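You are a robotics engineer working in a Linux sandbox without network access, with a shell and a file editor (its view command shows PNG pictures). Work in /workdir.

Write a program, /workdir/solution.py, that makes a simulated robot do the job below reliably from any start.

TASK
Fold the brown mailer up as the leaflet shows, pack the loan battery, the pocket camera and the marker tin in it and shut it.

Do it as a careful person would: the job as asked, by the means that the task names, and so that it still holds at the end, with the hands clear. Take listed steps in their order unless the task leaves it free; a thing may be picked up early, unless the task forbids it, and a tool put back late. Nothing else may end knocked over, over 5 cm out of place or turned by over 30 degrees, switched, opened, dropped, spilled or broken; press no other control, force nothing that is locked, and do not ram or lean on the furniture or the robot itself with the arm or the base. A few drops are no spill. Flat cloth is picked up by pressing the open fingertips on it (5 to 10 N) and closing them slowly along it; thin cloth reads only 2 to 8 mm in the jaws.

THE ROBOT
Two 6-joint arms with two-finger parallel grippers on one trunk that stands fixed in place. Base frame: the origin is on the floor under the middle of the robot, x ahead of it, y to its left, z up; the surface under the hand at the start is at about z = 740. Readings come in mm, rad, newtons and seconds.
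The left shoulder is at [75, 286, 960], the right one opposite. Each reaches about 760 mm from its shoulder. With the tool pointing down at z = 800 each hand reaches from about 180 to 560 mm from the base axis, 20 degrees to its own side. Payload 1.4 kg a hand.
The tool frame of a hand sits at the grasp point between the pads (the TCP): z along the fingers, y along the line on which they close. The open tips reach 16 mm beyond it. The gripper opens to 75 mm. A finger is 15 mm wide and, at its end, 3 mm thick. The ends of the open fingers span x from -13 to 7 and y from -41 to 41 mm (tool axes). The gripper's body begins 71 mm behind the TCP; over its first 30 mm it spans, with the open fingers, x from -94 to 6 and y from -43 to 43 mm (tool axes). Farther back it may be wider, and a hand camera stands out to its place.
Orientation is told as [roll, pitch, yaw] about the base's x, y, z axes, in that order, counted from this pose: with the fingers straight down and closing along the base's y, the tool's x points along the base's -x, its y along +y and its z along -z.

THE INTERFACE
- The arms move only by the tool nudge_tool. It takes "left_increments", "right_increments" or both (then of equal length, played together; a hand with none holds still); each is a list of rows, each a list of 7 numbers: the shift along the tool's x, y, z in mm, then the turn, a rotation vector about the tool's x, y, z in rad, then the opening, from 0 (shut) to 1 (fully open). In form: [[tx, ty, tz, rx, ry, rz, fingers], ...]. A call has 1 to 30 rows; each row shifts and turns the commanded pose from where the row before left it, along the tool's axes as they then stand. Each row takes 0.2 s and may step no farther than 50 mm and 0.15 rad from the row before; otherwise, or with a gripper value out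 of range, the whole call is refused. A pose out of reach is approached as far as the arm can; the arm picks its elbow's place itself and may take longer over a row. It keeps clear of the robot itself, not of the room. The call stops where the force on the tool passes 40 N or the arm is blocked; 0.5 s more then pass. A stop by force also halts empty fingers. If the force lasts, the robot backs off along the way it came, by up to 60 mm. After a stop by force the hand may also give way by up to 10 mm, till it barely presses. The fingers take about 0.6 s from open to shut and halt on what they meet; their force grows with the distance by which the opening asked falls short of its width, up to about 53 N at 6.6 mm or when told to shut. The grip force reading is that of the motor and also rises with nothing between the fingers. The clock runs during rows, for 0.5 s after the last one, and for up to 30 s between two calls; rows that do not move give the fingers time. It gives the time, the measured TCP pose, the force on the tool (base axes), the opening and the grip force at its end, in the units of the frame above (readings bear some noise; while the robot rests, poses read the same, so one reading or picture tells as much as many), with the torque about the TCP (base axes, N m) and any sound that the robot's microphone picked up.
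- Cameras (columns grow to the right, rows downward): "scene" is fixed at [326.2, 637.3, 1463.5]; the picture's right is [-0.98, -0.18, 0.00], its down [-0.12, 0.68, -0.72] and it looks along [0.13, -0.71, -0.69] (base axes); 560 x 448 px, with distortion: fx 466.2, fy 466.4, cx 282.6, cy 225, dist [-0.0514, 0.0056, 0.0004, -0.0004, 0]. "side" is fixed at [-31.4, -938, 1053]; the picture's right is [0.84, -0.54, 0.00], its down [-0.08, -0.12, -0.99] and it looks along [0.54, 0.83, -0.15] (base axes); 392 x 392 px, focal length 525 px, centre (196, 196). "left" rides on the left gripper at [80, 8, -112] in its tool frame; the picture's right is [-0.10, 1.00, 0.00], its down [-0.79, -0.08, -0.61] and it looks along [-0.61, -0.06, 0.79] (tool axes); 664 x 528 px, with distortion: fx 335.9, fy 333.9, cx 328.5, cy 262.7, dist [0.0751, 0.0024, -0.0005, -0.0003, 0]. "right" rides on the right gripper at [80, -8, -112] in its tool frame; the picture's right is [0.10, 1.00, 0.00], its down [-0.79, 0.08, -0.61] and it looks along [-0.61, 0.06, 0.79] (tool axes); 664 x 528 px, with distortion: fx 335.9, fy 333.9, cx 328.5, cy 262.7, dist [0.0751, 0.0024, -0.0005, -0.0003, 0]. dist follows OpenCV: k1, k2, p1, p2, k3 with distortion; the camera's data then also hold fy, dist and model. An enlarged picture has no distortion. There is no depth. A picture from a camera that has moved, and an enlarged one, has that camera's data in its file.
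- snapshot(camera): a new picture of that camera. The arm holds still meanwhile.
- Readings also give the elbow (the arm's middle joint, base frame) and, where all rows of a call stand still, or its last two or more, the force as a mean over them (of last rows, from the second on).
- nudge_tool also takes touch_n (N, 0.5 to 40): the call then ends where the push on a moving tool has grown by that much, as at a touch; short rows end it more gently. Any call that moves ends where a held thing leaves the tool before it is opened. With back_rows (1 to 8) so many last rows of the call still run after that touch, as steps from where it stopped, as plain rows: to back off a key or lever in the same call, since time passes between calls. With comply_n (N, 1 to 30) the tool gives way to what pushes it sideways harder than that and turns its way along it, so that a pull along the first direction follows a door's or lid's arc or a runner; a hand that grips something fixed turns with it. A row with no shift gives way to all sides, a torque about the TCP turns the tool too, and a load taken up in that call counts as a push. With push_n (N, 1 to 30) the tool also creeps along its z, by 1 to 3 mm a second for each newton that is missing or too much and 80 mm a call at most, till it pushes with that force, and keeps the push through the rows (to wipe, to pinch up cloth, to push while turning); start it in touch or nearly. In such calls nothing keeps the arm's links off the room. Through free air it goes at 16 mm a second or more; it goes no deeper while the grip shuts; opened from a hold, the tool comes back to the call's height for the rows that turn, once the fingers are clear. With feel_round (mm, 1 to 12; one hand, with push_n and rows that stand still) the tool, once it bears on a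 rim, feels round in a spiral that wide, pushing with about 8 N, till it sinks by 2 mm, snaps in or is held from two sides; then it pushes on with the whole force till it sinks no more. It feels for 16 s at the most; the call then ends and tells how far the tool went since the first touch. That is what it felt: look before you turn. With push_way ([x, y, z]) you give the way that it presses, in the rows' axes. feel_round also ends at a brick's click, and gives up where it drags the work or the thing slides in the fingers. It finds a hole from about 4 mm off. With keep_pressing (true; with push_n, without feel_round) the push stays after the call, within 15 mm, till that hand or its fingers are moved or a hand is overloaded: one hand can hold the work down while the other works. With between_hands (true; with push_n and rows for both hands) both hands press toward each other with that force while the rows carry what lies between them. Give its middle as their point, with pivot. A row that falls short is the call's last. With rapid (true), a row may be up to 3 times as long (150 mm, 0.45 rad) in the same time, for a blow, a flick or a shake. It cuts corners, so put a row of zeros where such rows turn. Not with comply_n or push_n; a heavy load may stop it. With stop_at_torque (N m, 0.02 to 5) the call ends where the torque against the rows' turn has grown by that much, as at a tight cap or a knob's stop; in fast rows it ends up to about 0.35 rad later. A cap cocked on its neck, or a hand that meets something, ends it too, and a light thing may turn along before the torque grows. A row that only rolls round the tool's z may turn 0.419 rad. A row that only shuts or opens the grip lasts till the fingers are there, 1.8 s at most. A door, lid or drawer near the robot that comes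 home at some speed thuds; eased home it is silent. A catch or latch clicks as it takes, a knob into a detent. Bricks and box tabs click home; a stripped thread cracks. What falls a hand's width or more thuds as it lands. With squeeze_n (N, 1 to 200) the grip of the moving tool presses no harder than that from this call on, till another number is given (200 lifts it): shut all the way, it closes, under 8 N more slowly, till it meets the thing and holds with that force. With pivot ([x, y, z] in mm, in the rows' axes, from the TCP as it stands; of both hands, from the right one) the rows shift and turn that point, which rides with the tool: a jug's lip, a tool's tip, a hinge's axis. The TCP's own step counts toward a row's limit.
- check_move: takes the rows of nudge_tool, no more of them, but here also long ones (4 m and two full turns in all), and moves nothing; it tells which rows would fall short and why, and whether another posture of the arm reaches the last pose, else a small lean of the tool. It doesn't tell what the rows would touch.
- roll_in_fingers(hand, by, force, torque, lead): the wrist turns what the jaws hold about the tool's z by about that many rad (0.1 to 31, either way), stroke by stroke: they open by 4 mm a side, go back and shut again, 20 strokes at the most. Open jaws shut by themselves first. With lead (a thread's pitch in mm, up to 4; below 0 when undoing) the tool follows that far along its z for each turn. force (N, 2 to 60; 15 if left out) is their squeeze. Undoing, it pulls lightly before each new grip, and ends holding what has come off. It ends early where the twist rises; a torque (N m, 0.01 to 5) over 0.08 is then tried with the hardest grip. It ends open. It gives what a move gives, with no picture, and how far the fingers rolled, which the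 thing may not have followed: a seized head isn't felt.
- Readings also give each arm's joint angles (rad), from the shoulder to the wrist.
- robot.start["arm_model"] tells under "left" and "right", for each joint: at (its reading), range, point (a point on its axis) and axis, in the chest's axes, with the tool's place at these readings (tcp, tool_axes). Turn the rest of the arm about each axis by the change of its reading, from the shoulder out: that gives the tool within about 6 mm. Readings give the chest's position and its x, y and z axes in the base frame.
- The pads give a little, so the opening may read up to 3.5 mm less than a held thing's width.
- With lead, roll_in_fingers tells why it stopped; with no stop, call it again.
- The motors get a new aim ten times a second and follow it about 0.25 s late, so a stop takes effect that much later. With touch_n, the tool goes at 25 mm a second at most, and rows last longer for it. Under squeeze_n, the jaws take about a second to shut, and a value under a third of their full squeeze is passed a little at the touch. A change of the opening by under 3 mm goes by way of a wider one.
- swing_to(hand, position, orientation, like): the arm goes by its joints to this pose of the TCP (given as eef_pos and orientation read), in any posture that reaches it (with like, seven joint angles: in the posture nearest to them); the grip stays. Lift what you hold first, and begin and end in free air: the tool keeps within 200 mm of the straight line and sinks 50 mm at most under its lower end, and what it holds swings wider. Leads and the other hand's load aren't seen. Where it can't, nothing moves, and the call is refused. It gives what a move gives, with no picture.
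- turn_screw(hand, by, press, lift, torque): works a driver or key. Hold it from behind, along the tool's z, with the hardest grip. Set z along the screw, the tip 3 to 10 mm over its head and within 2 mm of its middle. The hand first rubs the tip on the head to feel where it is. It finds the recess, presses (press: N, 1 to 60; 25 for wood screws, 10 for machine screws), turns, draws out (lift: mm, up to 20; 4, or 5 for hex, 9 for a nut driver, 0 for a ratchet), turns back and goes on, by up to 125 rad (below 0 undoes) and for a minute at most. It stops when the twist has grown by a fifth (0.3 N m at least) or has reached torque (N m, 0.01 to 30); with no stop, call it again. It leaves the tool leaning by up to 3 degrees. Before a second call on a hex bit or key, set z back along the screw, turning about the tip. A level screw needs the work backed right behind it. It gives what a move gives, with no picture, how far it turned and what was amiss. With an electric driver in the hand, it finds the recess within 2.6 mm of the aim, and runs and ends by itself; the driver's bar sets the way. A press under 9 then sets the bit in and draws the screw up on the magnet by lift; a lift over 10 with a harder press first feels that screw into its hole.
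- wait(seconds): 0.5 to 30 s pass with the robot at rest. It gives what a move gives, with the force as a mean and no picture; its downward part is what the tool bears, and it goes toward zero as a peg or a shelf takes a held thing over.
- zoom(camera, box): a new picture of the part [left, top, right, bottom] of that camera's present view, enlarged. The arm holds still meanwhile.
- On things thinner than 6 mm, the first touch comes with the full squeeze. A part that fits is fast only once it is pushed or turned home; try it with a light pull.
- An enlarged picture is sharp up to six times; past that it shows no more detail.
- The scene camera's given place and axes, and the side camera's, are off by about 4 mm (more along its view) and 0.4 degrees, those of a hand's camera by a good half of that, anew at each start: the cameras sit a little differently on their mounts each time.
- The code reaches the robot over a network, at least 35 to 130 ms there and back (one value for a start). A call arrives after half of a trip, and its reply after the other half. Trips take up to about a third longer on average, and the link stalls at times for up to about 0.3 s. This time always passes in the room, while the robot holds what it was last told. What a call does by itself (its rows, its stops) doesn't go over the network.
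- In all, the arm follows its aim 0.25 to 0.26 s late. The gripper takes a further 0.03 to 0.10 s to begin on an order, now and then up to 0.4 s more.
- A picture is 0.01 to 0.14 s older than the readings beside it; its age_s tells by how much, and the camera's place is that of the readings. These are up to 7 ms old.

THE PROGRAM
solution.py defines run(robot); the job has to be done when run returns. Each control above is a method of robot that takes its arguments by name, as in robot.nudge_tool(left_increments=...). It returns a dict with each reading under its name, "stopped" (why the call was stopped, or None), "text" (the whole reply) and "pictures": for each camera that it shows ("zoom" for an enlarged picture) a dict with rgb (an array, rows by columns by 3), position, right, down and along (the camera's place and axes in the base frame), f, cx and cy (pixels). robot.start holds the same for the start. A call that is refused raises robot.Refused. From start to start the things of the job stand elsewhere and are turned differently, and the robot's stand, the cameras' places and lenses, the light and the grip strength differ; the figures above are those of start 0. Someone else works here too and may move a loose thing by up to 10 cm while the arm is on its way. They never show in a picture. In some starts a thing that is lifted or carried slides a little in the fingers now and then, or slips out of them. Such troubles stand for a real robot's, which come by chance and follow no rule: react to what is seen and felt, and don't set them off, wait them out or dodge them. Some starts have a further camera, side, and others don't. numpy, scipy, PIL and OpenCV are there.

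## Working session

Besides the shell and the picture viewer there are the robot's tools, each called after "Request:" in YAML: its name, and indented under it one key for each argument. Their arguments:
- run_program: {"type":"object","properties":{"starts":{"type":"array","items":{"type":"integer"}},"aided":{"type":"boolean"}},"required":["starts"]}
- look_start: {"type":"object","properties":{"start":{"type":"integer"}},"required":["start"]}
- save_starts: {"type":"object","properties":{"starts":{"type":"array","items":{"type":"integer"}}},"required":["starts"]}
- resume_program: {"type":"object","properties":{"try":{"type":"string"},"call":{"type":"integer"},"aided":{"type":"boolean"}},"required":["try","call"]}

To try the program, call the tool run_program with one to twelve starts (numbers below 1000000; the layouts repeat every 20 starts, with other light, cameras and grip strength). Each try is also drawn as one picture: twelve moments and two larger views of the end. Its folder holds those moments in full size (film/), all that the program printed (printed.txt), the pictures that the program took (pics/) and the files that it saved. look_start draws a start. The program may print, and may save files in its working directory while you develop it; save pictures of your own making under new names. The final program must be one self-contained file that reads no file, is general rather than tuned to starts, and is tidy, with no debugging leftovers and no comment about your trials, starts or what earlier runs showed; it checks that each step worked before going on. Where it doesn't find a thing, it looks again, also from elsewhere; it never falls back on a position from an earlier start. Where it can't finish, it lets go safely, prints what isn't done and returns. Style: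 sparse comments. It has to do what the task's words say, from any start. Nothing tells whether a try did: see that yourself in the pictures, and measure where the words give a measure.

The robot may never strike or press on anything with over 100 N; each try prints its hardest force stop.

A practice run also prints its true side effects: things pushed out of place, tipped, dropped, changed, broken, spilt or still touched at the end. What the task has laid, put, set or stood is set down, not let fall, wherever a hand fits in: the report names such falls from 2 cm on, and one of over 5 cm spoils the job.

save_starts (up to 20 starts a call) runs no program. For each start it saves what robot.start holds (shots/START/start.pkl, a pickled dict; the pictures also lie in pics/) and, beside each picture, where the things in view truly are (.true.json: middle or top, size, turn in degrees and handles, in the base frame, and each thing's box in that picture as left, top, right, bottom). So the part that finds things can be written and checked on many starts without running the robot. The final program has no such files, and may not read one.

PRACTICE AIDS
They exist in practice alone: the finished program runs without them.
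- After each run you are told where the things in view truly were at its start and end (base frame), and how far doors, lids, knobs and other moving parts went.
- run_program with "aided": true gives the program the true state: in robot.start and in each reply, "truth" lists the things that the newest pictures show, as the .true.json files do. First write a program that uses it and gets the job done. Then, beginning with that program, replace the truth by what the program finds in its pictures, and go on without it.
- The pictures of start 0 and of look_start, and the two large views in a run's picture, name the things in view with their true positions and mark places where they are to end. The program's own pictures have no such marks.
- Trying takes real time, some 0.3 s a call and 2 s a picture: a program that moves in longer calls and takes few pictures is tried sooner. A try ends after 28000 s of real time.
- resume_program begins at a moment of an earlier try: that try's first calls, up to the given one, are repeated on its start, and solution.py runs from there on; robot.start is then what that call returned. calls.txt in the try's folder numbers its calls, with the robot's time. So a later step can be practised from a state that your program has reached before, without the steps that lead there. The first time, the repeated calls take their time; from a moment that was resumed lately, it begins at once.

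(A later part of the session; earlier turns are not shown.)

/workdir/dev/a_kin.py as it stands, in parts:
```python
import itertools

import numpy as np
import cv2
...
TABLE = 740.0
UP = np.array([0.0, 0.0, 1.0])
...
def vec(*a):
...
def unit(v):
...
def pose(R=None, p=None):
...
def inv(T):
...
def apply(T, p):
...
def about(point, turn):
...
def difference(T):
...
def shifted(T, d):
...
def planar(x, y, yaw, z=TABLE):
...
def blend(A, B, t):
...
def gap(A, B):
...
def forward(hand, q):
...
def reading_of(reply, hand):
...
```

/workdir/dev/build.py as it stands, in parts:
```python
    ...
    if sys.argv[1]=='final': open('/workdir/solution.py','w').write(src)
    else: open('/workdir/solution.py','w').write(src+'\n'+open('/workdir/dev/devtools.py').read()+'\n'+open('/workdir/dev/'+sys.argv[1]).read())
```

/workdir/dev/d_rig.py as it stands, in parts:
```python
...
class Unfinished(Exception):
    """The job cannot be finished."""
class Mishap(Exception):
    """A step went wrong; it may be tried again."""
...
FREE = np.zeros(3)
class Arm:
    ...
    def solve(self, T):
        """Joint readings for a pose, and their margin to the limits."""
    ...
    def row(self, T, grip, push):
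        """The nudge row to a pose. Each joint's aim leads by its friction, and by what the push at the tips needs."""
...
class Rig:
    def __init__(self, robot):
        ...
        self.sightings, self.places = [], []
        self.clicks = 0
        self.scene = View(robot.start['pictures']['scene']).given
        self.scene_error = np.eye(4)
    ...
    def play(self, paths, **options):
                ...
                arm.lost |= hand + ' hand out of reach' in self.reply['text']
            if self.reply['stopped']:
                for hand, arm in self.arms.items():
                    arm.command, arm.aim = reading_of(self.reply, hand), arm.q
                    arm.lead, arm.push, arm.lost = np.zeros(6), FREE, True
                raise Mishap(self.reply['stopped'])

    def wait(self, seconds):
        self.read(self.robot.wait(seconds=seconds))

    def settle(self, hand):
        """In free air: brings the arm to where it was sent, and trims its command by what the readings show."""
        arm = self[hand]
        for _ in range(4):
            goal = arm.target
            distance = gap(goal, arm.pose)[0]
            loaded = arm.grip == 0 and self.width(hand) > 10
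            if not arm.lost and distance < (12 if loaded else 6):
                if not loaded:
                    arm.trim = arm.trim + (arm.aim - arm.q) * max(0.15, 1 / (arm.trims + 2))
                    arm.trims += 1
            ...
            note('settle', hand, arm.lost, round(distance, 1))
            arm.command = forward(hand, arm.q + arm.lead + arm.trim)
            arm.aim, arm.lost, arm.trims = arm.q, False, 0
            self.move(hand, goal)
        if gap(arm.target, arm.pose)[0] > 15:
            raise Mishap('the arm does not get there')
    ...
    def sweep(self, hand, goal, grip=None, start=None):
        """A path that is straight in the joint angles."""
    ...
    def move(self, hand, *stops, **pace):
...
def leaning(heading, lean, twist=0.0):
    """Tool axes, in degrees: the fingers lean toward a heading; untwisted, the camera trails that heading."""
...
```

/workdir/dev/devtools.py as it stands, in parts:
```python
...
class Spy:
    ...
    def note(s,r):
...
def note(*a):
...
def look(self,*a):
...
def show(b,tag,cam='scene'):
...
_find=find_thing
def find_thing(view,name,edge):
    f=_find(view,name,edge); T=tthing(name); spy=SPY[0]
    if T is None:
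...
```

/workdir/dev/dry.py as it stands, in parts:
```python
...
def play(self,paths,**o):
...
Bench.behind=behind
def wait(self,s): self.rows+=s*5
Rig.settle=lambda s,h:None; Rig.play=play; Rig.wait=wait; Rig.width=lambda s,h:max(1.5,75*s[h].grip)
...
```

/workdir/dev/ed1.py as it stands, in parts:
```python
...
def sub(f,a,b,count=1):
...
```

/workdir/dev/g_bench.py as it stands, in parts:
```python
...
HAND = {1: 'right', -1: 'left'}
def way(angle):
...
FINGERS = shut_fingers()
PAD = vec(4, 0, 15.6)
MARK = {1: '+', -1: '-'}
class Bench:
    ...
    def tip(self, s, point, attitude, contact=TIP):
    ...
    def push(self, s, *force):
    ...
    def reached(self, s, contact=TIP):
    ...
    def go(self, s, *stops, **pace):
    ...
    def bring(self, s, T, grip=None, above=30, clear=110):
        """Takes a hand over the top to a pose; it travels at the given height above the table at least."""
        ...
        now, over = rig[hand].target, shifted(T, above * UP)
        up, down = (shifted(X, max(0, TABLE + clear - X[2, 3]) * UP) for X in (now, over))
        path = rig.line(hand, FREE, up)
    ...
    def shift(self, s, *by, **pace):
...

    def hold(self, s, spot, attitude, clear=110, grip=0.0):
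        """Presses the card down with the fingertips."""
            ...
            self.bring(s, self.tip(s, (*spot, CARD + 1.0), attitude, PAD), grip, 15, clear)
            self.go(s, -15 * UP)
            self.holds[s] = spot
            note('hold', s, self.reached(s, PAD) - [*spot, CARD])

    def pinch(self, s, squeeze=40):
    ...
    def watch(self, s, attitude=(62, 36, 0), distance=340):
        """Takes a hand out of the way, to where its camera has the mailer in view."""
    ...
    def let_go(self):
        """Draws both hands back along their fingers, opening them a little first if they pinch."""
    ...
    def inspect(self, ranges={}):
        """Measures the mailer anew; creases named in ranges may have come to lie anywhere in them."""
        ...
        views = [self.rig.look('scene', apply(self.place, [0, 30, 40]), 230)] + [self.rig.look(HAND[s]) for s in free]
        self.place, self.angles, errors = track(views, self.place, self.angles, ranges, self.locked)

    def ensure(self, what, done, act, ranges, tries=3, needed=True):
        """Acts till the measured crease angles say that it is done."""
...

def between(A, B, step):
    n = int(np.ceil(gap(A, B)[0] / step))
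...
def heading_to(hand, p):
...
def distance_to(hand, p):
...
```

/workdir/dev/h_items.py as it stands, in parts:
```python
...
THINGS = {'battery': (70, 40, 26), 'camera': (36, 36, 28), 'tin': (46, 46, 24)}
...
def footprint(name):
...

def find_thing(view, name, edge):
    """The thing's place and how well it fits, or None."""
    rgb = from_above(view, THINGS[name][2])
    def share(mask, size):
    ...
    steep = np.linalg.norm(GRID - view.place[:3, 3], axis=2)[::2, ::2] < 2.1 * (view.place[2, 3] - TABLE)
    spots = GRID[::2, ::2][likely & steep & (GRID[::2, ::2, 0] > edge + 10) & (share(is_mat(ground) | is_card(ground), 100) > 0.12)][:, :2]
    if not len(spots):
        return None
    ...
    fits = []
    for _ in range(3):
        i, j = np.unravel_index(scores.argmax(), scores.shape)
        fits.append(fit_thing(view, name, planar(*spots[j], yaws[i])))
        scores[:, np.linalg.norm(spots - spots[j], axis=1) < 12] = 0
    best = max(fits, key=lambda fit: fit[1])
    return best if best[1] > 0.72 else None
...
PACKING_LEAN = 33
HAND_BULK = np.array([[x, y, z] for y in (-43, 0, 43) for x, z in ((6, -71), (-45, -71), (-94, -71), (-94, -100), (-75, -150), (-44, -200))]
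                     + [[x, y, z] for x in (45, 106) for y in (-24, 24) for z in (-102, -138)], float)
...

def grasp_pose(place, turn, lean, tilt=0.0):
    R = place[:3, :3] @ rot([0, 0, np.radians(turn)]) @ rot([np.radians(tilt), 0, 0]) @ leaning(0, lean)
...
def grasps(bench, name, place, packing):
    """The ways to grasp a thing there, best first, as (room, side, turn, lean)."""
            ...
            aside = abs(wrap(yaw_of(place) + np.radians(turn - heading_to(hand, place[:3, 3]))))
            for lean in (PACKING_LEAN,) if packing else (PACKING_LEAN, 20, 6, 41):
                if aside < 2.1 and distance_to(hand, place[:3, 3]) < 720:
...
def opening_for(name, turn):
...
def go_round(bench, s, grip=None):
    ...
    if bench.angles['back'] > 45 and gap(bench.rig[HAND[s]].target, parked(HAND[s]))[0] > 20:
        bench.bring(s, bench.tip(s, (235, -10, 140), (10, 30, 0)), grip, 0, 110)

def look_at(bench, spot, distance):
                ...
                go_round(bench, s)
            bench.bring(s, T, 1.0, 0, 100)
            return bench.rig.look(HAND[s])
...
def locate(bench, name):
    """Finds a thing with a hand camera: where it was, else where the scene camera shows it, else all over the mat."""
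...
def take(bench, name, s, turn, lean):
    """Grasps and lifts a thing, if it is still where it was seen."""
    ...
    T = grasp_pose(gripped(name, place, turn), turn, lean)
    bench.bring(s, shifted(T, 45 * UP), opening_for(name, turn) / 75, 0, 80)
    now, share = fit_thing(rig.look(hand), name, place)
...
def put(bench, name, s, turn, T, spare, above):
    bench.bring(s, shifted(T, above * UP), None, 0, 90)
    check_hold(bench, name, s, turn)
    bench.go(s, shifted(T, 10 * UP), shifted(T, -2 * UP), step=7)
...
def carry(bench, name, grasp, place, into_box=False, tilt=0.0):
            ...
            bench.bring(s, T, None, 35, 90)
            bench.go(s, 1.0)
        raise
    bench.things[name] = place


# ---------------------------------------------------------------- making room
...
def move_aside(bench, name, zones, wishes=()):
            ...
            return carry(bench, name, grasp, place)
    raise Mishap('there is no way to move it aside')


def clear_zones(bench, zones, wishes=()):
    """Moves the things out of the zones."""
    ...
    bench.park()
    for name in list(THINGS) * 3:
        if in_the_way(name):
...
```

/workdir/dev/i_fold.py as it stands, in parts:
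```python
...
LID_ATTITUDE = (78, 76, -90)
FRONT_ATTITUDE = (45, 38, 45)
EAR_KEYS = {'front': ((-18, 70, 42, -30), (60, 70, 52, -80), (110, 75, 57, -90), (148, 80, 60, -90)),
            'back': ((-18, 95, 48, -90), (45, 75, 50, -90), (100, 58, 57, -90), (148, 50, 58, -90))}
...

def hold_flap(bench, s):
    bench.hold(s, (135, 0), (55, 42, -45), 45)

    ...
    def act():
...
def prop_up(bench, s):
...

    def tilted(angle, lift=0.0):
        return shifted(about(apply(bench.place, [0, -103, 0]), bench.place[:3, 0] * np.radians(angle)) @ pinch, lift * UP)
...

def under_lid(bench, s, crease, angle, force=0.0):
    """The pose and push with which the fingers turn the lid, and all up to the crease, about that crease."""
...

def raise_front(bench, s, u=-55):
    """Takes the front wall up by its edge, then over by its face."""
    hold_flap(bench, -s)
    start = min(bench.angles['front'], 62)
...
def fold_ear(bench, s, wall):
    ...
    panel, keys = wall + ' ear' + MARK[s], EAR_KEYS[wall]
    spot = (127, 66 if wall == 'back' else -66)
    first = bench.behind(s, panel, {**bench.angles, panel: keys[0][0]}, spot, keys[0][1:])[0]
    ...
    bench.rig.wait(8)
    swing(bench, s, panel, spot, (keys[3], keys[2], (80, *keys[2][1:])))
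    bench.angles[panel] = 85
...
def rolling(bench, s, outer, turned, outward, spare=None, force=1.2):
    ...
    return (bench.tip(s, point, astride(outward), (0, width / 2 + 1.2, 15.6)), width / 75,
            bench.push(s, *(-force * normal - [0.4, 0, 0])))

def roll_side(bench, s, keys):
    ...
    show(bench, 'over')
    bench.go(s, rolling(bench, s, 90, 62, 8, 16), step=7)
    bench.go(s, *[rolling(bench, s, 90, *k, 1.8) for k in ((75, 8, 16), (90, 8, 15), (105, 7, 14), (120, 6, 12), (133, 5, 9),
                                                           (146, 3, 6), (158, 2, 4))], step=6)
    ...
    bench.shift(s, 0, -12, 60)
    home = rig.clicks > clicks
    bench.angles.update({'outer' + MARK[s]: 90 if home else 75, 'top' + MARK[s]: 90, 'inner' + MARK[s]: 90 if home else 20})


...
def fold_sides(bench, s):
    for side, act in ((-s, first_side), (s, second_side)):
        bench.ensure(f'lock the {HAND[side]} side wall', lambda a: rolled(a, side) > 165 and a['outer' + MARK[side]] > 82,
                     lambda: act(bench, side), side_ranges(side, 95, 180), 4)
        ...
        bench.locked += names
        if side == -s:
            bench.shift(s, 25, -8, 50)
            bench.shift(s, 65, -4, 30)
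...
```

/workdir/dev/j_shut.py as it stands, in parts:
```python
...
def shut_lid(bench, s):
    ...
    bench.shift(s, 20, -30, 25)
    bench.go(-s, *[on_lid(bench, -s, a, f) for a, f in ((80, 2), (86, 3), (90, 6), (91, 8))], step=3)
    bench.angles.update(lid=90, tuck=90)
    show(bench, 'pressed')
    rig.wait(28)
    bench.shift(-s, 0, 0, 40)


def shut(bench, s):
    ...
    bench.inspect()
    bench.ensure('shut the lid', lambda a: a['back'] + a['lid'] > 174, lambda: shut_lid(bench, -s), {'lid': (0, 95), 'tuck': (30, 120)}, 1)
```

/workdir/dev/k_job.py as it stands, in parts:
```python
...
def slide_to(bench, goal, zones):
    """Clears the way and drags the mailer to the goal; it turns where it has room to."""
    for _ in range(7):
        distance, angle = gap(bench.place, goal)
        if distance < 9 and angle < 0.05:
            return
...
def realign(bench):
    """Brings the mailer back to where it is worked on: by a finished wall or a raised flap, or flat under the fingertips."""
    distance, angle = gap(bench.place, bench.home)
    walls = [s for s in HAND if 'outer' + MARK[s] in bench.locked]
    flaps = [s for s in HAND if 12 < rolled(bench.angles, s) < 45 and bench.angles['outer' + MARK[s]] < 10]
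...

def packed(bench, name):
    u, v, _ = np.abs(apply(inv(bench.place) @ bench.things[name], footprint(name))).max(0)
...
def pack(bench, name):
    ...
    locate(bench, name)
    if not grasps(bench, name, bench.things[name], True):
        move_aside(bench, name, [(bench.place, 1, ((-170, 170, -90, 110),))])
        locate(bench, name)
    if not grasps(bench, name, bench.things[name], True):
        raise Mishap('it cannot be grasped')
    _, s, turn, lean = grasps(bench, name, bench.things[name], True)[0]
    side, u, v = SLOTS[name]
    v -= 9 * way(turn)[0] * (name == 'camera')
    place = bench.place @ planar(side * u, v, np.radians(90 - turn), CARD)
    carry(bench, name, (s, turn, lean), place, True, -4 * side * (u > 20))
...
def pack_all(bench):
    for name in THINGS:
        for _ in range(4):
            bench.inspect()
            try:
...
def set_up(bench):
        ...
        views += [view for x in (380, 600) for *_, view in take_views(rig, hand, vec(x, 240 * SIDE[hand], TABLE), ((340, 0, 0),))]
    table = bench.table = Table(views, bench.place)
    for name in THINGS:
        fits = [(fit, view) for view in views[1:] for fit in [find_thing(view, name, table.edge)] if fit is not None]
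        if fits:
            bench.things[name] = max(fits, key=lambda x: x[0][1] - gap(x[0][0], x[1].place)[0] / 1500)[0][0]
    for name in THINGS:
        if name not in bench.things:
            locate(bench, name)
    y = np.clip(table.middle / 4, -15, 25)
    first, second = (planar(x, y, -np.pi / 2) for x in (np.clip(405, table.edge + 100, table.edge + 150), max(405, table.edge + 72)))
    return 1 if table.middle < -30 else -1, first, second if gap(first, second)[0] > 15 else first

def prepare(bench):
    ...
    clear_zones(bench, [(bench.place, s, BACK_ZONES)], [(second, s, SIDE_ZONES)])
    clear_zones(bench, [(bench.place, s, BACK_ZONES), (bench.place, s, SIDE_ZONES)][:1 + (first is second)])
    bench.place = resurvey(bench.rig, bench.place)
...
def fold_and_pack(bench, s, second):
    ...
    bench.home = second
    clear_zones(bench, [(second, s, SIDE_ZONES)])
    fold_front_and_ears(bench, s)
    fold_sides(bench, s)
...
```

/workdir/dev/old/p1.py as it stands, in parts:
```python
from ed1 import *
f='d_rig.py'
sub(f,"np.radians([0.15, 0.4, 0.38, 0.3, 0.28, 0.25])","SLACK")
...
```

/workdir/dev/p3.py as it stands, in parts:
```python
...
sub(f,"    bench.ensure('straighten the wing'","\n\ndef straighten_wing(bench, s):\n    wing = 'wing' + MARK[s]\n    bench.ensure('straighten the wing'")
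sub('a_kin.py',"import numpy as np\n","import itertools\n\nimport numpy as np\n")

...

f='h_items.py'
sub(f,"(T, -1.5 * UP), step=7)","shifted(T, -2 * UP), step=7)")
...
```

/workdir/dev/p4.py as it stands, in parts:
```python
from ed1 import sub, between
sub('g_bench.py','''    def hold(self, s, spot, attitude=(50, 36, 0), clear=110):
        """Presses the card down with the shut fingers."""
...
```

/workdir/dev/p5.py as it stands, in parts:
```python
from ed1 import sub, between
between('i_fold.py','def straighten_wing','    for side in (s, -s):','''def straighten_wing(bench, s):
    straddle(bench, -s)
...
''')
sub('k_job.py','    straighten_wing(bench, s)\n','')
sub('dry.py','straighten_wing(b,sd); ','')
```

View /workdir/pics/m.png

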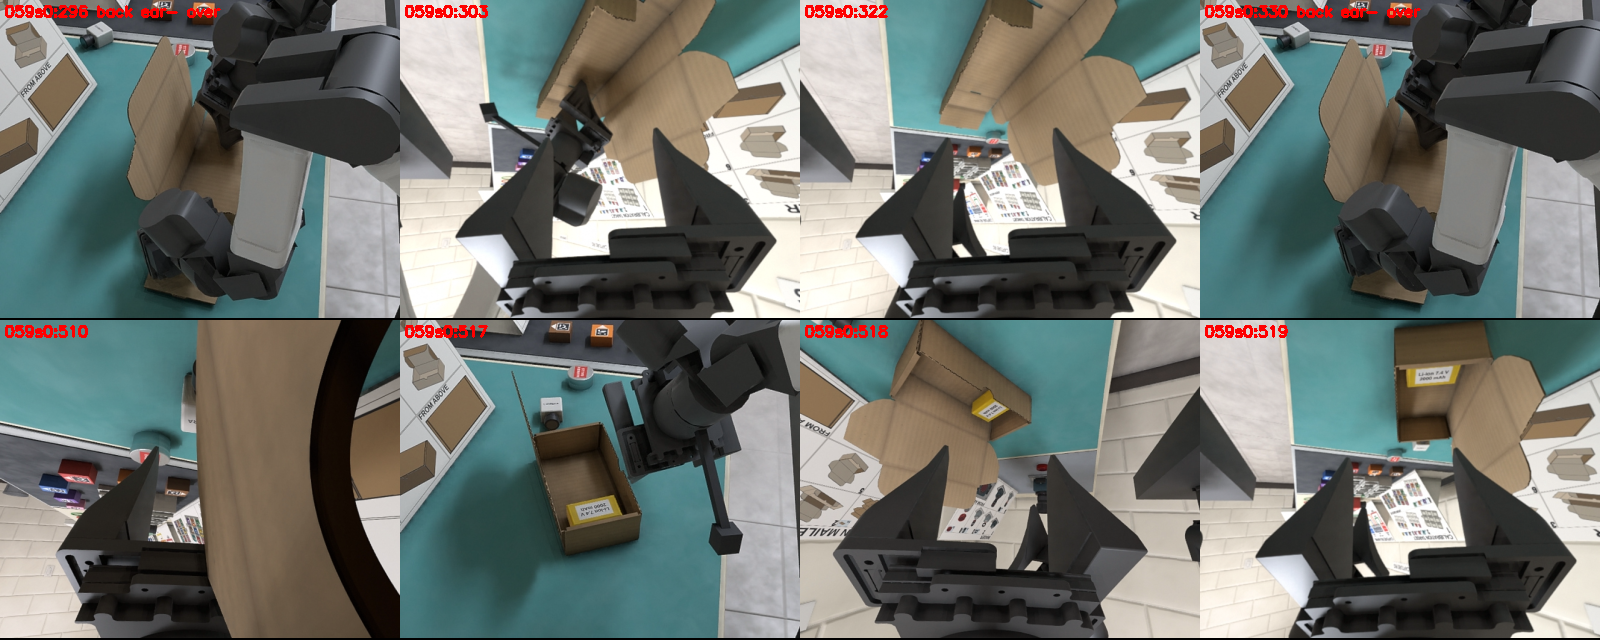

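```bash
cd /workdir/dev; cat ed1.py; cat tr.py; mkdir -p old/v59; cp [a-k]_*.py old/v59/; cat > p6.py <<'E'
from ed1 import sub, between
# rig
between('d_rig.py','            if self.reply[\'stopped\']:','    def wait(self','''            if self.reply['stopped']:
                return self.carry_on(paths, first, options)

    def carry_on(self, paths, first, options):
        """A stop makes both arms' commands their measured poses. Where only a grip was lost, the rest is played all the same."""
        why = self.reply['stopped']
        for hand, arm in self.arms.items():
            arm.command, arm.lost = reading_of(self.reply, hand), True
        if 'left the tool' not in why:
            for arm in self.arms.values():
                arm.aim, arm.lead, arm.push = arm.q, np.zeros(6), FREE
            raise Mishap(why)
        note('LEFT', why[:40])
        self.dropped = self['left' if 'left hand' in why else 'right'].pose
        done = first + int(re.search(r'\\d+', why).group())
        rest = {hand: paths.get(hand, [(arm.target, arm.grip, arm.push)]) for hand, arm in self.arms.items()}
        self.play({hand: path[done:] or path[-1:] for hand, path in rest.items()}, **options)

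''')
sub('a_kin.py','import itertools\n','import itertools\nimport re\n')
sub('d_rig.py','        self.clicks = 0\n','        self.clicks, self.dropped = 0, None\n')
sub('d_rig.py','''        for _ in range(4):
            goal = arm.target''','''        for attempt in range(6):
            goal = arm.target''')
sub('d_rig.py','''            arm.command = forward(hand, arm.q + arm.lead + arm.trim)
            arm.aim, arm.lost, arm.trims = arm.q, False, 0
            self.move(hand, goal)
''','''            if attempt % 3 == 2 or arm.lost and attempt:
                arm.command = forward(hand, arm.q + arm.lead + arm.trim)
                arm.aim, arm.lost, arm.trims = arm.q, False, 0
                self.move(hand, goal)
            self.wait(0.8)
''')
# bench
sub('g_bench.py','def hold(self, s, spot, attitude, clear=110, grip=0.0):','def hold(self, s, spot, attitude, clear=110, grip=0.0, force=15):')
sub('g_bench.py','''            self.go(s, -15 * UP)
            self.holds[s] = spot
''','''            self.holds[s] = spot
''')
sub('g_bench.py','''            note('hold', s, self.reached(s, PAD) - [*spot, CARD])
''','''        if self.rig[HAND[s]].push[2] != -force:
            self.go(s, -force * UP)
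            note('hold', s, self.reached(s, PAD) - [*spot, CARD])
''')
sub('g_bench.py','''        self.place, self.angles, errors = track(views, self.place, self.angles, ranges, self.locked)''','''        ranges = {name: ranges[name] for name in ranges if name not in self.locked}
        self.place, self.angles, errors = track(views, self.place, self.angles, ranges, self.locked)''')
# folding
sub('i_fold.py',"'front': ((-18, 70, 42, -30), (60, 70, 52, -80), (110, 75, 57, -90), (148, 80, 60, -90))","'front': ((-18, 25, 33, -80), (20, 28, 35, -80), (60, 55, 45, -80), (110, 75, 57, -90), (148, 80, 60, -90))")
sub('i_fold.py',"spot = (127, 66 if wall == 'back' else -66)","spot = (129, 65 if wall == 'back' else -65)")
sub('i_fold.py',"(keys[3], keys[2], (80, *keys[2][1:]))","(keys[-1], keys[-2], (80, *keys[-2][1:]))")
sub('i_fold.py','''def hold_flap(bench, s):
    bench.hold(s, (135, 0), (55, 42, -45), 45)''','''def hold_flap(bench, s, force=15):
    bench.hold(s, (135, 0), (55, 42, -45), 45, 0.0, force)''')
sub('i_fold.py','''def raise_front(bench, s, u=-55):
    """Takes the front wall up by its edge, then over by its face."""
    hold_flap(bench, -s)''','''def raise_front(bench, s, u=-72):
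    """Takes the front wall up by its edge, then over by its face."""
    hold_flap(bench, -s, 21)''')
between('i_fold.py','    def tilted(angle, lift=0.0):','def under_lid','''    def tilted(angle, back=0.0, lift=0.0):
        turned = about(apply(bench.place, [0, -103, 0]), bench.place[:3, 0] * np.radians(angle)) @ pinch
        return shifted(turned, bench.push(s, 0, -back, lift))
    bench.bring(-s, bench.tip(-s, (155, 152, 32), LID_ATTITUDE), 0.0, 25, 60)
    bench.go(s, tilted(29, 10, 10), step=8, turn=0.05)
    show(bench, 'lifted')
    bench.go(-s, *[bench.tip(-s, (u, v, 32), LID_ATTITUDE) for u, v in ((125, 168), (90, 175), (62, 175))], step=12)
    bench.go(s, tilted(14, 10), tilted(8), step=6, turn=0.04)
    bench.go(s, 0.7, tilted(8) @ pose(p=[0, 0, -60]), step=12)
    show(bench, 'propped')


''')
sub('i_fold.py',"- [0.4, 0, 0])))","- [0.6, 0, 0])))")
sub('i_fold.py',"rolling(bench, s, 90, 62, 8, 16)","rolling(bench, s, 90, 62, 8, 18)")
sub('i_fold.py',"((75, 8, 16), (90, 8, 15), (105, 7, 14), (120, 6, 12), (133, 5, 9),","((75, 8, 19), (90, 7, 19), (105, 6, 17), (120, 5, 13), (133, 4, 9),")
sub('i_fold.py','''    home = rig.clicks > clicks
    bench.angles.update({'outer' + MARK[s]: 90 if home else 75, 'top' + MARK[s]: 90, 'inner' + MARK[s]: 90 if home else 20})
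''','''    bench.angles.update({'outer' + MARK[s]: 80, 'top' + MARK[s]: 80, 'inner' + MARK[s]: 80})
    if rig.clicks > clicks:
        locked(bench, s)


def locked(bench, s):
    names = [name + MARK[s] for name in ('outer', 'top', 'inner', 'front ear', 'back ear')]
    bench.angles.update(dict.fromkeys(names, 90.0))
    bench.locked += names
''')
between('i_fold.py',"        bench.ensure(f'lock the {HAND[side]} side wall'","        if side == -s:\n            bench.shift(s, 25",'''        outer = 'outer' + MARK[side]
        bench.ensure(f'lock the {HAND[side]} side wall', lambda a: outer in bench.locked, lambda: act(bench, side),
                     side_ranges(side, 95, 180), 5, False)
        if bench.angles[outer] < 82 or rolled(bench.angles, side) < 165:
            raise Unfinished(f'could not lock the {HAND[side]} side wall')
        locked(bench, side)
''')
# job
sub('k_job.py','''    for _ in range(7):
        distance, angle = gap(bench.place, goal)
        if distance < 9 and angle < 0.05:''','''    for attempt in range(8):
        distance, angle = gap(bench.place, goal)
        if distance < 10 + attempt and angle < 0.05 + 0.008 * attempt:''')
between('k_job.py','    distance, angle = gap(bench.place, bench.home)\n    walls','def packed','''    u, v, *_, yaw = difference(inv(bench.home) @ bench.place)
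    walls = [s for s in HAND if 'outer' + MARK[s] in bench.locked]
    flaps = [s for s in HAND if 12 < rolled(bench.angles, s) < 50 and bench.angles['outer' + MARK[s]] < 20]
    if abs(u) < 30 and abs(v) < 20 and abs(yaw) < 0.14 or not (walls or flaps or bench.angles['back'] < 45):
        return
    note('realign', round(u), round(v), round(yaw * 57))
    bench.let_go()
    if not walls and not flaps:
        return slide_to(bench, bench.home, [])
    s = min(walls or flaps, key=lambda s: distance_to(HAND[s], apply(bench.place, [150 * s, 0, 0])))
    bench.watch(-s)
    if walls:
        clamp(bench, s, press=0)
    else:
        pinch_flap(bench, s)
    start = bench.rig[HAND[s]].target
    poses = [blend(bench.place, bench.home, t) @ inv(bench.place) @ start for t in (0.25, 0.5, 0.75, 1)]
    bench.go(s, 0.8 * unit(poses[-1][:3, 3] - start[:3, 3]), *poses, FREE, step=8, turn=0.04)
    bench.place = bench.home
    bench.let_go()
    bench.inspect()


''')
sub('k_job.py',"first, second if gap(first, second)[0] > 15 else first","first, second")
sub('k_job.py',"[:1 + (first is second)]","[:1 + (gap(first, second)[0] < 15)]")
sub('k_job.py','''    clear_zones(bench, [(second, s, SIDE_ZONES)])
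    fold_front''','''    clear_zones(bench, [(second if gap(bench.place, second)[0] > 20 else bench.place, s, SIDE_ZONES)])
    fold_front''')
sub('k_job.py','''    if not grasps(bench, name, bench.things[name], True):
        move_aside(bench, name, [(bench.place, 1, ((-170, 170, -90, 110),))])
        locate(bench, name)
''','''    for _ in range(3):
        if not grasps(bench, name, bench.things[name], True):
            move_aside(bench, name, [(bench.place, 1, ((-170, 170, -90, 110),))])
            locate(bench, name)
''')
# things
between('h_items.py','HAND_BULK = ','def grasp_pose','''HAND_BULK = np.array([*itertools.product((6, -19, -44, -69, -94), (-43, 0, 43), (-71, -90)),
                      *itertools.product((-75, -14), (-25, 25), (-115, -145, -175, -205, -240)),
                      *itertools.product((68, 106), (-24, 24), (-102, -138)), (15, 0, -120), (42, 0, -120)], float)


def hand_points(T, width):
    fingers = FINGERS[::5] + np.sign(FINGERS[::5, 1:2]) * [0, width / 2, 0]
    return apply(T, np.vstack([fingers, fingers * [1, -1, 1], HAND_BULK]))


def raised_card(bench):
    frames = stacked(bench.place, bench.angles)[EDGE_PANEL[::2]]
    card = np.einsum('nij,nj->ni', frames[:, :3, :3], EDGE_POINTS[::2]) + frames[:, :3, 3]
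    return np.vstack([card[card[:, 2] > TABLE + 12], [[0, 0, 0]]])


def room(bench, s, T, width, ignore=None):
    """What a hand has to spare at a pose and above it, as a share of what it should have: in reach, from robot, mailer and things."""
    reach = min(bench.rig[HAND[s]].solve(shifted(T, z * UP))[1] / 0.3 for z in (0, 60))
    if reach < 0:
        return reach
    P = hand_points(T, width)
    others = [apply(place, footprint(name) + z * UP) for name, place in bench.things.items() if name != ignore for z in (12, 27)]
    card = cdist(np.vstack([P + z * UP for z in (0, 40, 80)]), raised_card(bench)).min()
    return min(reach, (P[:, 0].min() - 175) / 25, (card - 16) / 16, (cdist(P, np.vstack([*others, [[0, 0, 0]]])).min() - 8) / 12)


def beside(bench, s):
    return bench.tip(s, (235, -10, 140), (10, 30, 0))


def travel(bench, s, T, grip, clear):
    """Brings a hand to a pose by the simplest of several ways that keeps it off the mailer."""
    rig, hand, card = bench.rig, HAND[s], raised_card(bench)

    def spare(X):
        return min(cdist(hand_points(X, 75), card).min(), 20 + 300 * rig[hand].solve(X)[1])

    def rank(route):
        height, *stops = route
        poses = []
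        for A, B in zip([rig[hand].target] + stops, stops):
            up, down = raised(A, height), raised(B, height)
            poses += between(A, up, 25) + [row[0] for row in rig.sweep(hand, down, start=up)] + between(down, B, 25)
        return min(enough, *map(spare, poses))
    enough = min(32, spare(rig[hand].target) - 3, spare(T) - 3)
    height, *stops = max(((clear, T), (clear, beside(bench, s), T), (clear + 70, T), (clear + 70, beside(bench, s), T), (clear + 150, T)), key=rank)
    if height > clear or len(stops) > 1:
        note('detour', height, len(stops))
    for stop in stops:
        bench.bring(s, stop, grip, 0, height)


''')
sub('g_bench.py',"up, down = (shifted(X, max(0, TABLE + clear - X[2, 3]) * UP) for X in (now, over))","up, down = raised(now, clear), raised(over, clear)")
sub('g_bench.py',"def between(A, B, step):",'''def raised(T, height):
    return shifted(T, max(0, TABLE + height - T[2, 3]) * UP)


def between(A, B, step):''')
sub('h_items.py',"bench.bring(s, bench.tip(s, (235, -10, 140), (10, 30, 0)), grip, 0, 110)","travel(bench, s, beside(bench, s), grip, 110)")
sub('h_items.py',"bench.bring(s, T, 1.0, 0, 100)","travel(bench, s, T, 1.0, 100)")
sub('h_items.py',"bench.bring(s, shifted(T, 45 * UP), opening_for(name, turn) / 75, 0, 80)","travel(bench, s, shifted(T, 45 * UP), opening_for(name, turn) / 75, 80)")
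sub('h_items.py',"    bench.bring(s, shifted(T, above * UP), None, 0, 90)\n","    travel(bench, s, shifted(T, above * UP), None, 90)\n")
sub('h_items.py',"(PACKING_LEAN, 20, 6, 41)","(PACKING_LEAN, 20, 6, 41, 49)")
sub('h_items.py','def find_thing(view, name, edge):\n    """The thing\'s place and how well it fits, or None."""','def find_thing(view, name, edge, near=None):\n    """The thing\'s place and how well it fits, or None. Off the mat it is only looked for near a given spot."""')
sub('h_items.py',"    spots = GRID[::2, ::2][likely & steep & (GRID[::2, ::2, 0] > edge + 10) & (share(is_mat(ground) | is_card(ground), 100) > 0.12)][:, :2]\n",
'''    allowed = share(is_mat(ground) | is_card(ground), 100) > 0.12
    if near is not None:
        allowed |= np.linalg.norm(GRID[::2, ::2, :2] - near[:2], axis=2) < 125
    spots = GRID[::2, ::2][likely & steep & allowed & (GRID[::2, ::2, 0] > edge + 10)][:, :2]
''')
sub('h_items.py','''    table = bench.table

    def spots():
        if name in bench.things:
            yield bench.things.pop(name)[:3, 3], 220
        found = find_thing(bench.rig.look('scene', vec(table.edge + 220, table.middle, TABLE), 380), name, table.edge)
''','''    table, last = bench.table, bench.things.pop(name)[:3, 3] if name in bench.things else None

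    def spots():
        if last is not None:
            yield last, 220
            yield last, 330
        found = find_thing(bench.rig.look('scene', vec(table.edge + 220, table.middle, TABLE), 380), name, table.edge, last)
''')
sub('h_items.py',"find_thing(view, name, table.edge)\n            if found is None:","find_thing(view, name, table.edge, last)\n            if found is None:")
sub('h_items.py','''    s, turn, lean = grasp
    try:
        take(''','''    s, turn, lean = grasp
    bench.rig.dropped = None
    try:
        take(''')
sub('h_items.py','''            bench.go(s, 1.0)
        raise
''','''            bench.go(s, 1.0)
        elif bench.rig.dropped is not None:
            bench.things[name] = planar(*bench.rig.dropped[:2, 3], 0)
        raise
''')
sub('h_items.py','''    raise Mishap('there is no way to move it aside')
''','''    draw_nearer(bench, name)


def draw_nearer(bench, name, press=4.0):
    """Presses the fingertips on a thing that cannot be grasped where it is, and slides it to a better place."""
    place, options = bench.things[name], []
    others = [other[:3, 3] for key, other in bench.things.items() if key != name] + [np.zeros(3)]
    for (s, hand), lean, aside in itertools.product(HAND.items(), (20, 38, 52), range(-90, 91, 30)):
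        heading = heading_to(hand, place[:3, 3])
        R, along = leaning(heading, lean), -vec(*way(heading + aside), 0)
        T = pose(R, place[:3, 3] + THINGS[name][2] * UP - 6 * along - R @ PAD)
        track = place[:3, 3] + np.outer((25, 50, 75), along)
        spare = min(*(room(bench, s, shifted(T, d * along), 0, name) for d in (0, 75)), (bench.table.spare(track[-1]) - 20) / 20,
                    (cdist(track, others).min() - 62) / 15, (cdist(track, raised_card(bench)).min() - 50) / 20)
        if spare > 0 and s * place[1, 3] < 130:
            good = bool(grasps(bench, name, shifted(place, 75 * along), False))
            options.append((good + min(spare, 1) - abs(aside) / 120, len(options), s, T, along))
    if not options:
        raise Mishap('there is no way to move it aside')
    *_, s, T, along = max(options)
    note('draw nearer', name, s, along)
    travel(bench, s, shifted(T, 20 * UP), 0.0, 80)
    bench.go(s, T, -press * UP, step=10)
    bench.go(s, press * (0.5 * along - UP), shifted(T, 75 * along), step=7)
    bench.go(s, FREE, shifted(T, 70 * along + 50 * UP))
    bench.things[name] = shifted(place, 70 * along)
''')
sub('h_items.py','for name in list(THINGS) * 3:','for name in list(THINGS) * 4:')
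sub('devtools.py','''def find_thing(view,name,edge):
    f=_find(view,name,edge)''','''def find_thing(view,name,edge,near=None):
    f=_find(view,name,edge,near)''')
# lid
sub('j_shut.py','''    bench.go(-s, *[on_lid(bench, -s, a, f) for a, f in ((80, 2), (86, 3), (90, 6), (91, 8))], step=3)
    bench.angles.update(lid=90, tuck=90)
    show(bench, 'pressed')
    rig.wait(28)
    bench.shift(-s, 0, 0, 40)
''','''    press_lid(bench, -s, 1)


def press_lid(bench, s, rounds):
    """Holds the lid down till its crease has taken a set."""
    bench.go(s, *[on_lid(bench, s, a, f) for a, f in ((80, 2), (86, 3), (90, 6), (91, 8))], step=3)
    bench.angles.update(lid=90, tuck=90)
    show(bench, 'pressed')
    for _ in range(rounds):
        bench.rig.wait(30)
    bench.shift(s, 0, 0, 40, step=6)
    show(bench, 'released')
    bench.rig.wait(10)


def press_again(bench, s):
    bench.bring(s, on_lid(bench, s, min(bench.angles['lid'], 80) - 4, 0)[0], 0.0, 20, 130)
    press_lid(bench, s, 2)
''')
sub('j_shut.py','''    bench.ensure('shut the lid', lambda a: a['back'] + a['lid'] > 174, lambda: shut_lid(bench, -s), {'lid': (0, 95), 'tuck': (30, 120)}, 1)''',
'''    bench.ensure('lower the lid', lambda a: a['lid'] > 60, lambda: shut_lid(bench, -s), {'lid': (0, 95), 'tuck': (30, 120)}, 1)
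    bench.ensure('shut the lid', lambda a: a['back'] + a['lid'] > 176, lambda: press_again(bench, s), {'lid': (50, 95)})''')
E
python3 p6.py; python3 build.py; S=-1 python3 dry.py 405 3 -90 4 | cut -c1-170 | head -40; python3 t11.py | grep "/0\|/1 \|/1$"
```

```text
import re
def sub(f,a,b,count=1):
    s=open(f).read()
    assert a in s,(f,a)
    open(f,'w').write(s.replace(a,b,count))
def between(f,a,b,new):
    s=open(f).read(); i=s.index(a); j=s.index(b,i) if b else len(s)
    open(f,'w').write(s[:i]+new+s[j:])
"""python3 tr.py RUN[,RUN] [v]: tracker against truth on logged inspections"""
exec(open('/workdir/dev/off.py').read()); DRY=True
from mont import rundirs
class S_: pass
def cases(runs):
    for r in [d.split('/')[-1].replace('_start','s') for x in runs.split(',') for d in rundirs(x)]:
        if not os.path.exists(rundir(r)+'/tracks.pk'): continue
        get=views_of(r)
        for t in stream(rundir(r)+'/tracks.pk'):
            spy=S_(); spy.truth=t['truth']; spy.n=max(t['ns']); m=spy.truth.get('brown mailer')
            if t['off'] is None or m is None or m['n']<min(t['ns']) or m['centre'][2]<735: continue
            T=t['off']@tplace(spy)
            if gap(T,t['place'])[0]>130: continue
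            yield r,spy.n,t,lambda t=t,get=get:[get(n) for n in t['ns']],T,tangles(spy,len(t['ns'])-1),tangles(spy),m['tilt']
def merged(x,locked): return {k:(v+x.get('inner'+k[3:],0) if k[:3]=='top' else v) for k,v in x.items() if k[:5]!='inner' and k not in locked}
if __name__=='__main__':
    n=bad=0; t0=time.time(); E=[]
    for r,c,t,views,T,ta,tall,tilt in cases(sys.argv[1]):
        if len(sys.argv)>2 and f'{r[1:]}:{c}' not in sys.argv[2].split(','): continue
        V=views(); p,a,e=_track(V,t['place'],t['angles'],t['ranges'],t['locked']); d=difference(inv(T)@p)
        err={k:merged(a,t['locked'])[k]-v for k,v in merged(tall,t['locked']).items() if k in ta}; n+=1
        isbad=np.hypot(*d[:2])>4.5 or abs(d[5])>.04 or any(abs(x)>7 for x in err.values()); bad+=isbad
        if isbad or len(sys.argv)>2:
            print(r,c,len(V),'tilt',tilt,f'err {d[0]:.0f},{d[1]:.0f},{np.degrees(d[5]):.0f}',' '.join(f'{short(k)}:{x:+.0f}(={merged(tall,[])[k]:.0f})' for k,x in err.items() if abs(x)>4),list(map(short,t['ranges'])),'sup',support(V,p,a),'true',support(V,T,{**t['angles'],**tall}),'moved',round(gap(T,t['place'])[0]))
    print(n,'cases',bad,'bad',round(time.time()-t0),'s')
36 bend_by_lid<raise_back 32 l:wing-=-1(finger@8)
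37 bend_by_lid<raise_back 12 l:wing-=-0(finger@11)
54 bend_wing<straighten_wing 8 l:wing-=-1(finger@4)
60 swing<fold_ear 22 l:front ear-=1(finger@8) l:wing-=4(body@21)
67 swing<fold_ear 21 l:front ear-=-1(finger@20)
68 swing<fold_ear 9 l:front ear-=0(finger@0)
78 swing<fold_ear 22 r:front ear+=1(finger@8)
85 swing<fold_ear 21 r:front ear+=-1(finger@20) r:inner+=3(body@20)
86 swing<fold_ear 9 r:front ear+=0(finger@0)
120 second_side 10 r:top+=-1(finger@6) r:inner+=-1(finger@8)
122 second_side 10 r:top+=-1(finger@2) r:inner+=-1(finger@0)
135 bring<clamp<fold_wing 4 r:front=3(finger@3)
136 grasp<clamp<fold_wing 6 r:front=3(finger@0)
137 clamp<fold_wing 2 r:front=3(finger@0)
148 fold_wing 12 l:wing-=-1(finger@10)
149 fold_wing<shut 8 l:wing-=-1(finger@4) l:tuck=0(finger@4)
150 fold_wing 7 l:lid=2(finger@0) l:tuck=2(finger@0) l:wing-=-1(finger@2)
153 unclamp<shut 3 r:front=3(finger@0)
154 shift<unclamp<shut 4 r:front=3(finger@0)
157 bring<clamp<fold_wing 4 l:front=3(finger@3)
158 grasp<clamp<fold_wing 6 l:front=3(finger@0)
159 clamp<fold_wing 2 l:front=3(finger@0)
164 bend_wing 15 r:wing+=-1(finger@2)
170 fold_wing 12 r:wing+=-1(finger@4)
171 fold_wing<shut 8 r:wing+=-1(finger@4) r:tuck=0(finger@4)
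172 fold_wing 7 r:lid=2(finger@0) r:tuck=2(finger@0) r:wing+=-1(finger@0)
182 unclamp<shut 3 l:front=3(finger@0)
183 shift<unclamp<shut 4 l:front=3(finger@0)
191 shut_lid<shut 6 l:lid=-1(finger@2) l:wing-=-1(finger@2)
192 shut_lid<shut 6 l:wing-=0(finger@4) l:tuck=-1(finger@2) l:lid=-1(finger@5)
193 shut_lid<shut 5 l:tuck=-1(finger@0) l:lid=-1(finger@4) l:wing-=4(finger@4)
195 press_lid<shut_lid 12 l:tuck=-1(finger@11) l:lid=-1(finger@11)
199 calls 608.6 s
8 battery 708,207 d655 a21 0/1 | camera 365,-230 d313 a-23 1/11 | tin 688,-151 d645 a-32 0/6
10 battery 693,303 d633 a81 0/0 | camera 518,-153 d482 a-85 2/14 | tin 618,-160 d575 a-47 6/18
17 battery 604,276 d545 a-73 0/2 | camera 720,-264 d661 a-53 0/0 | tin 595,-231 d539 a-63 7/28
```

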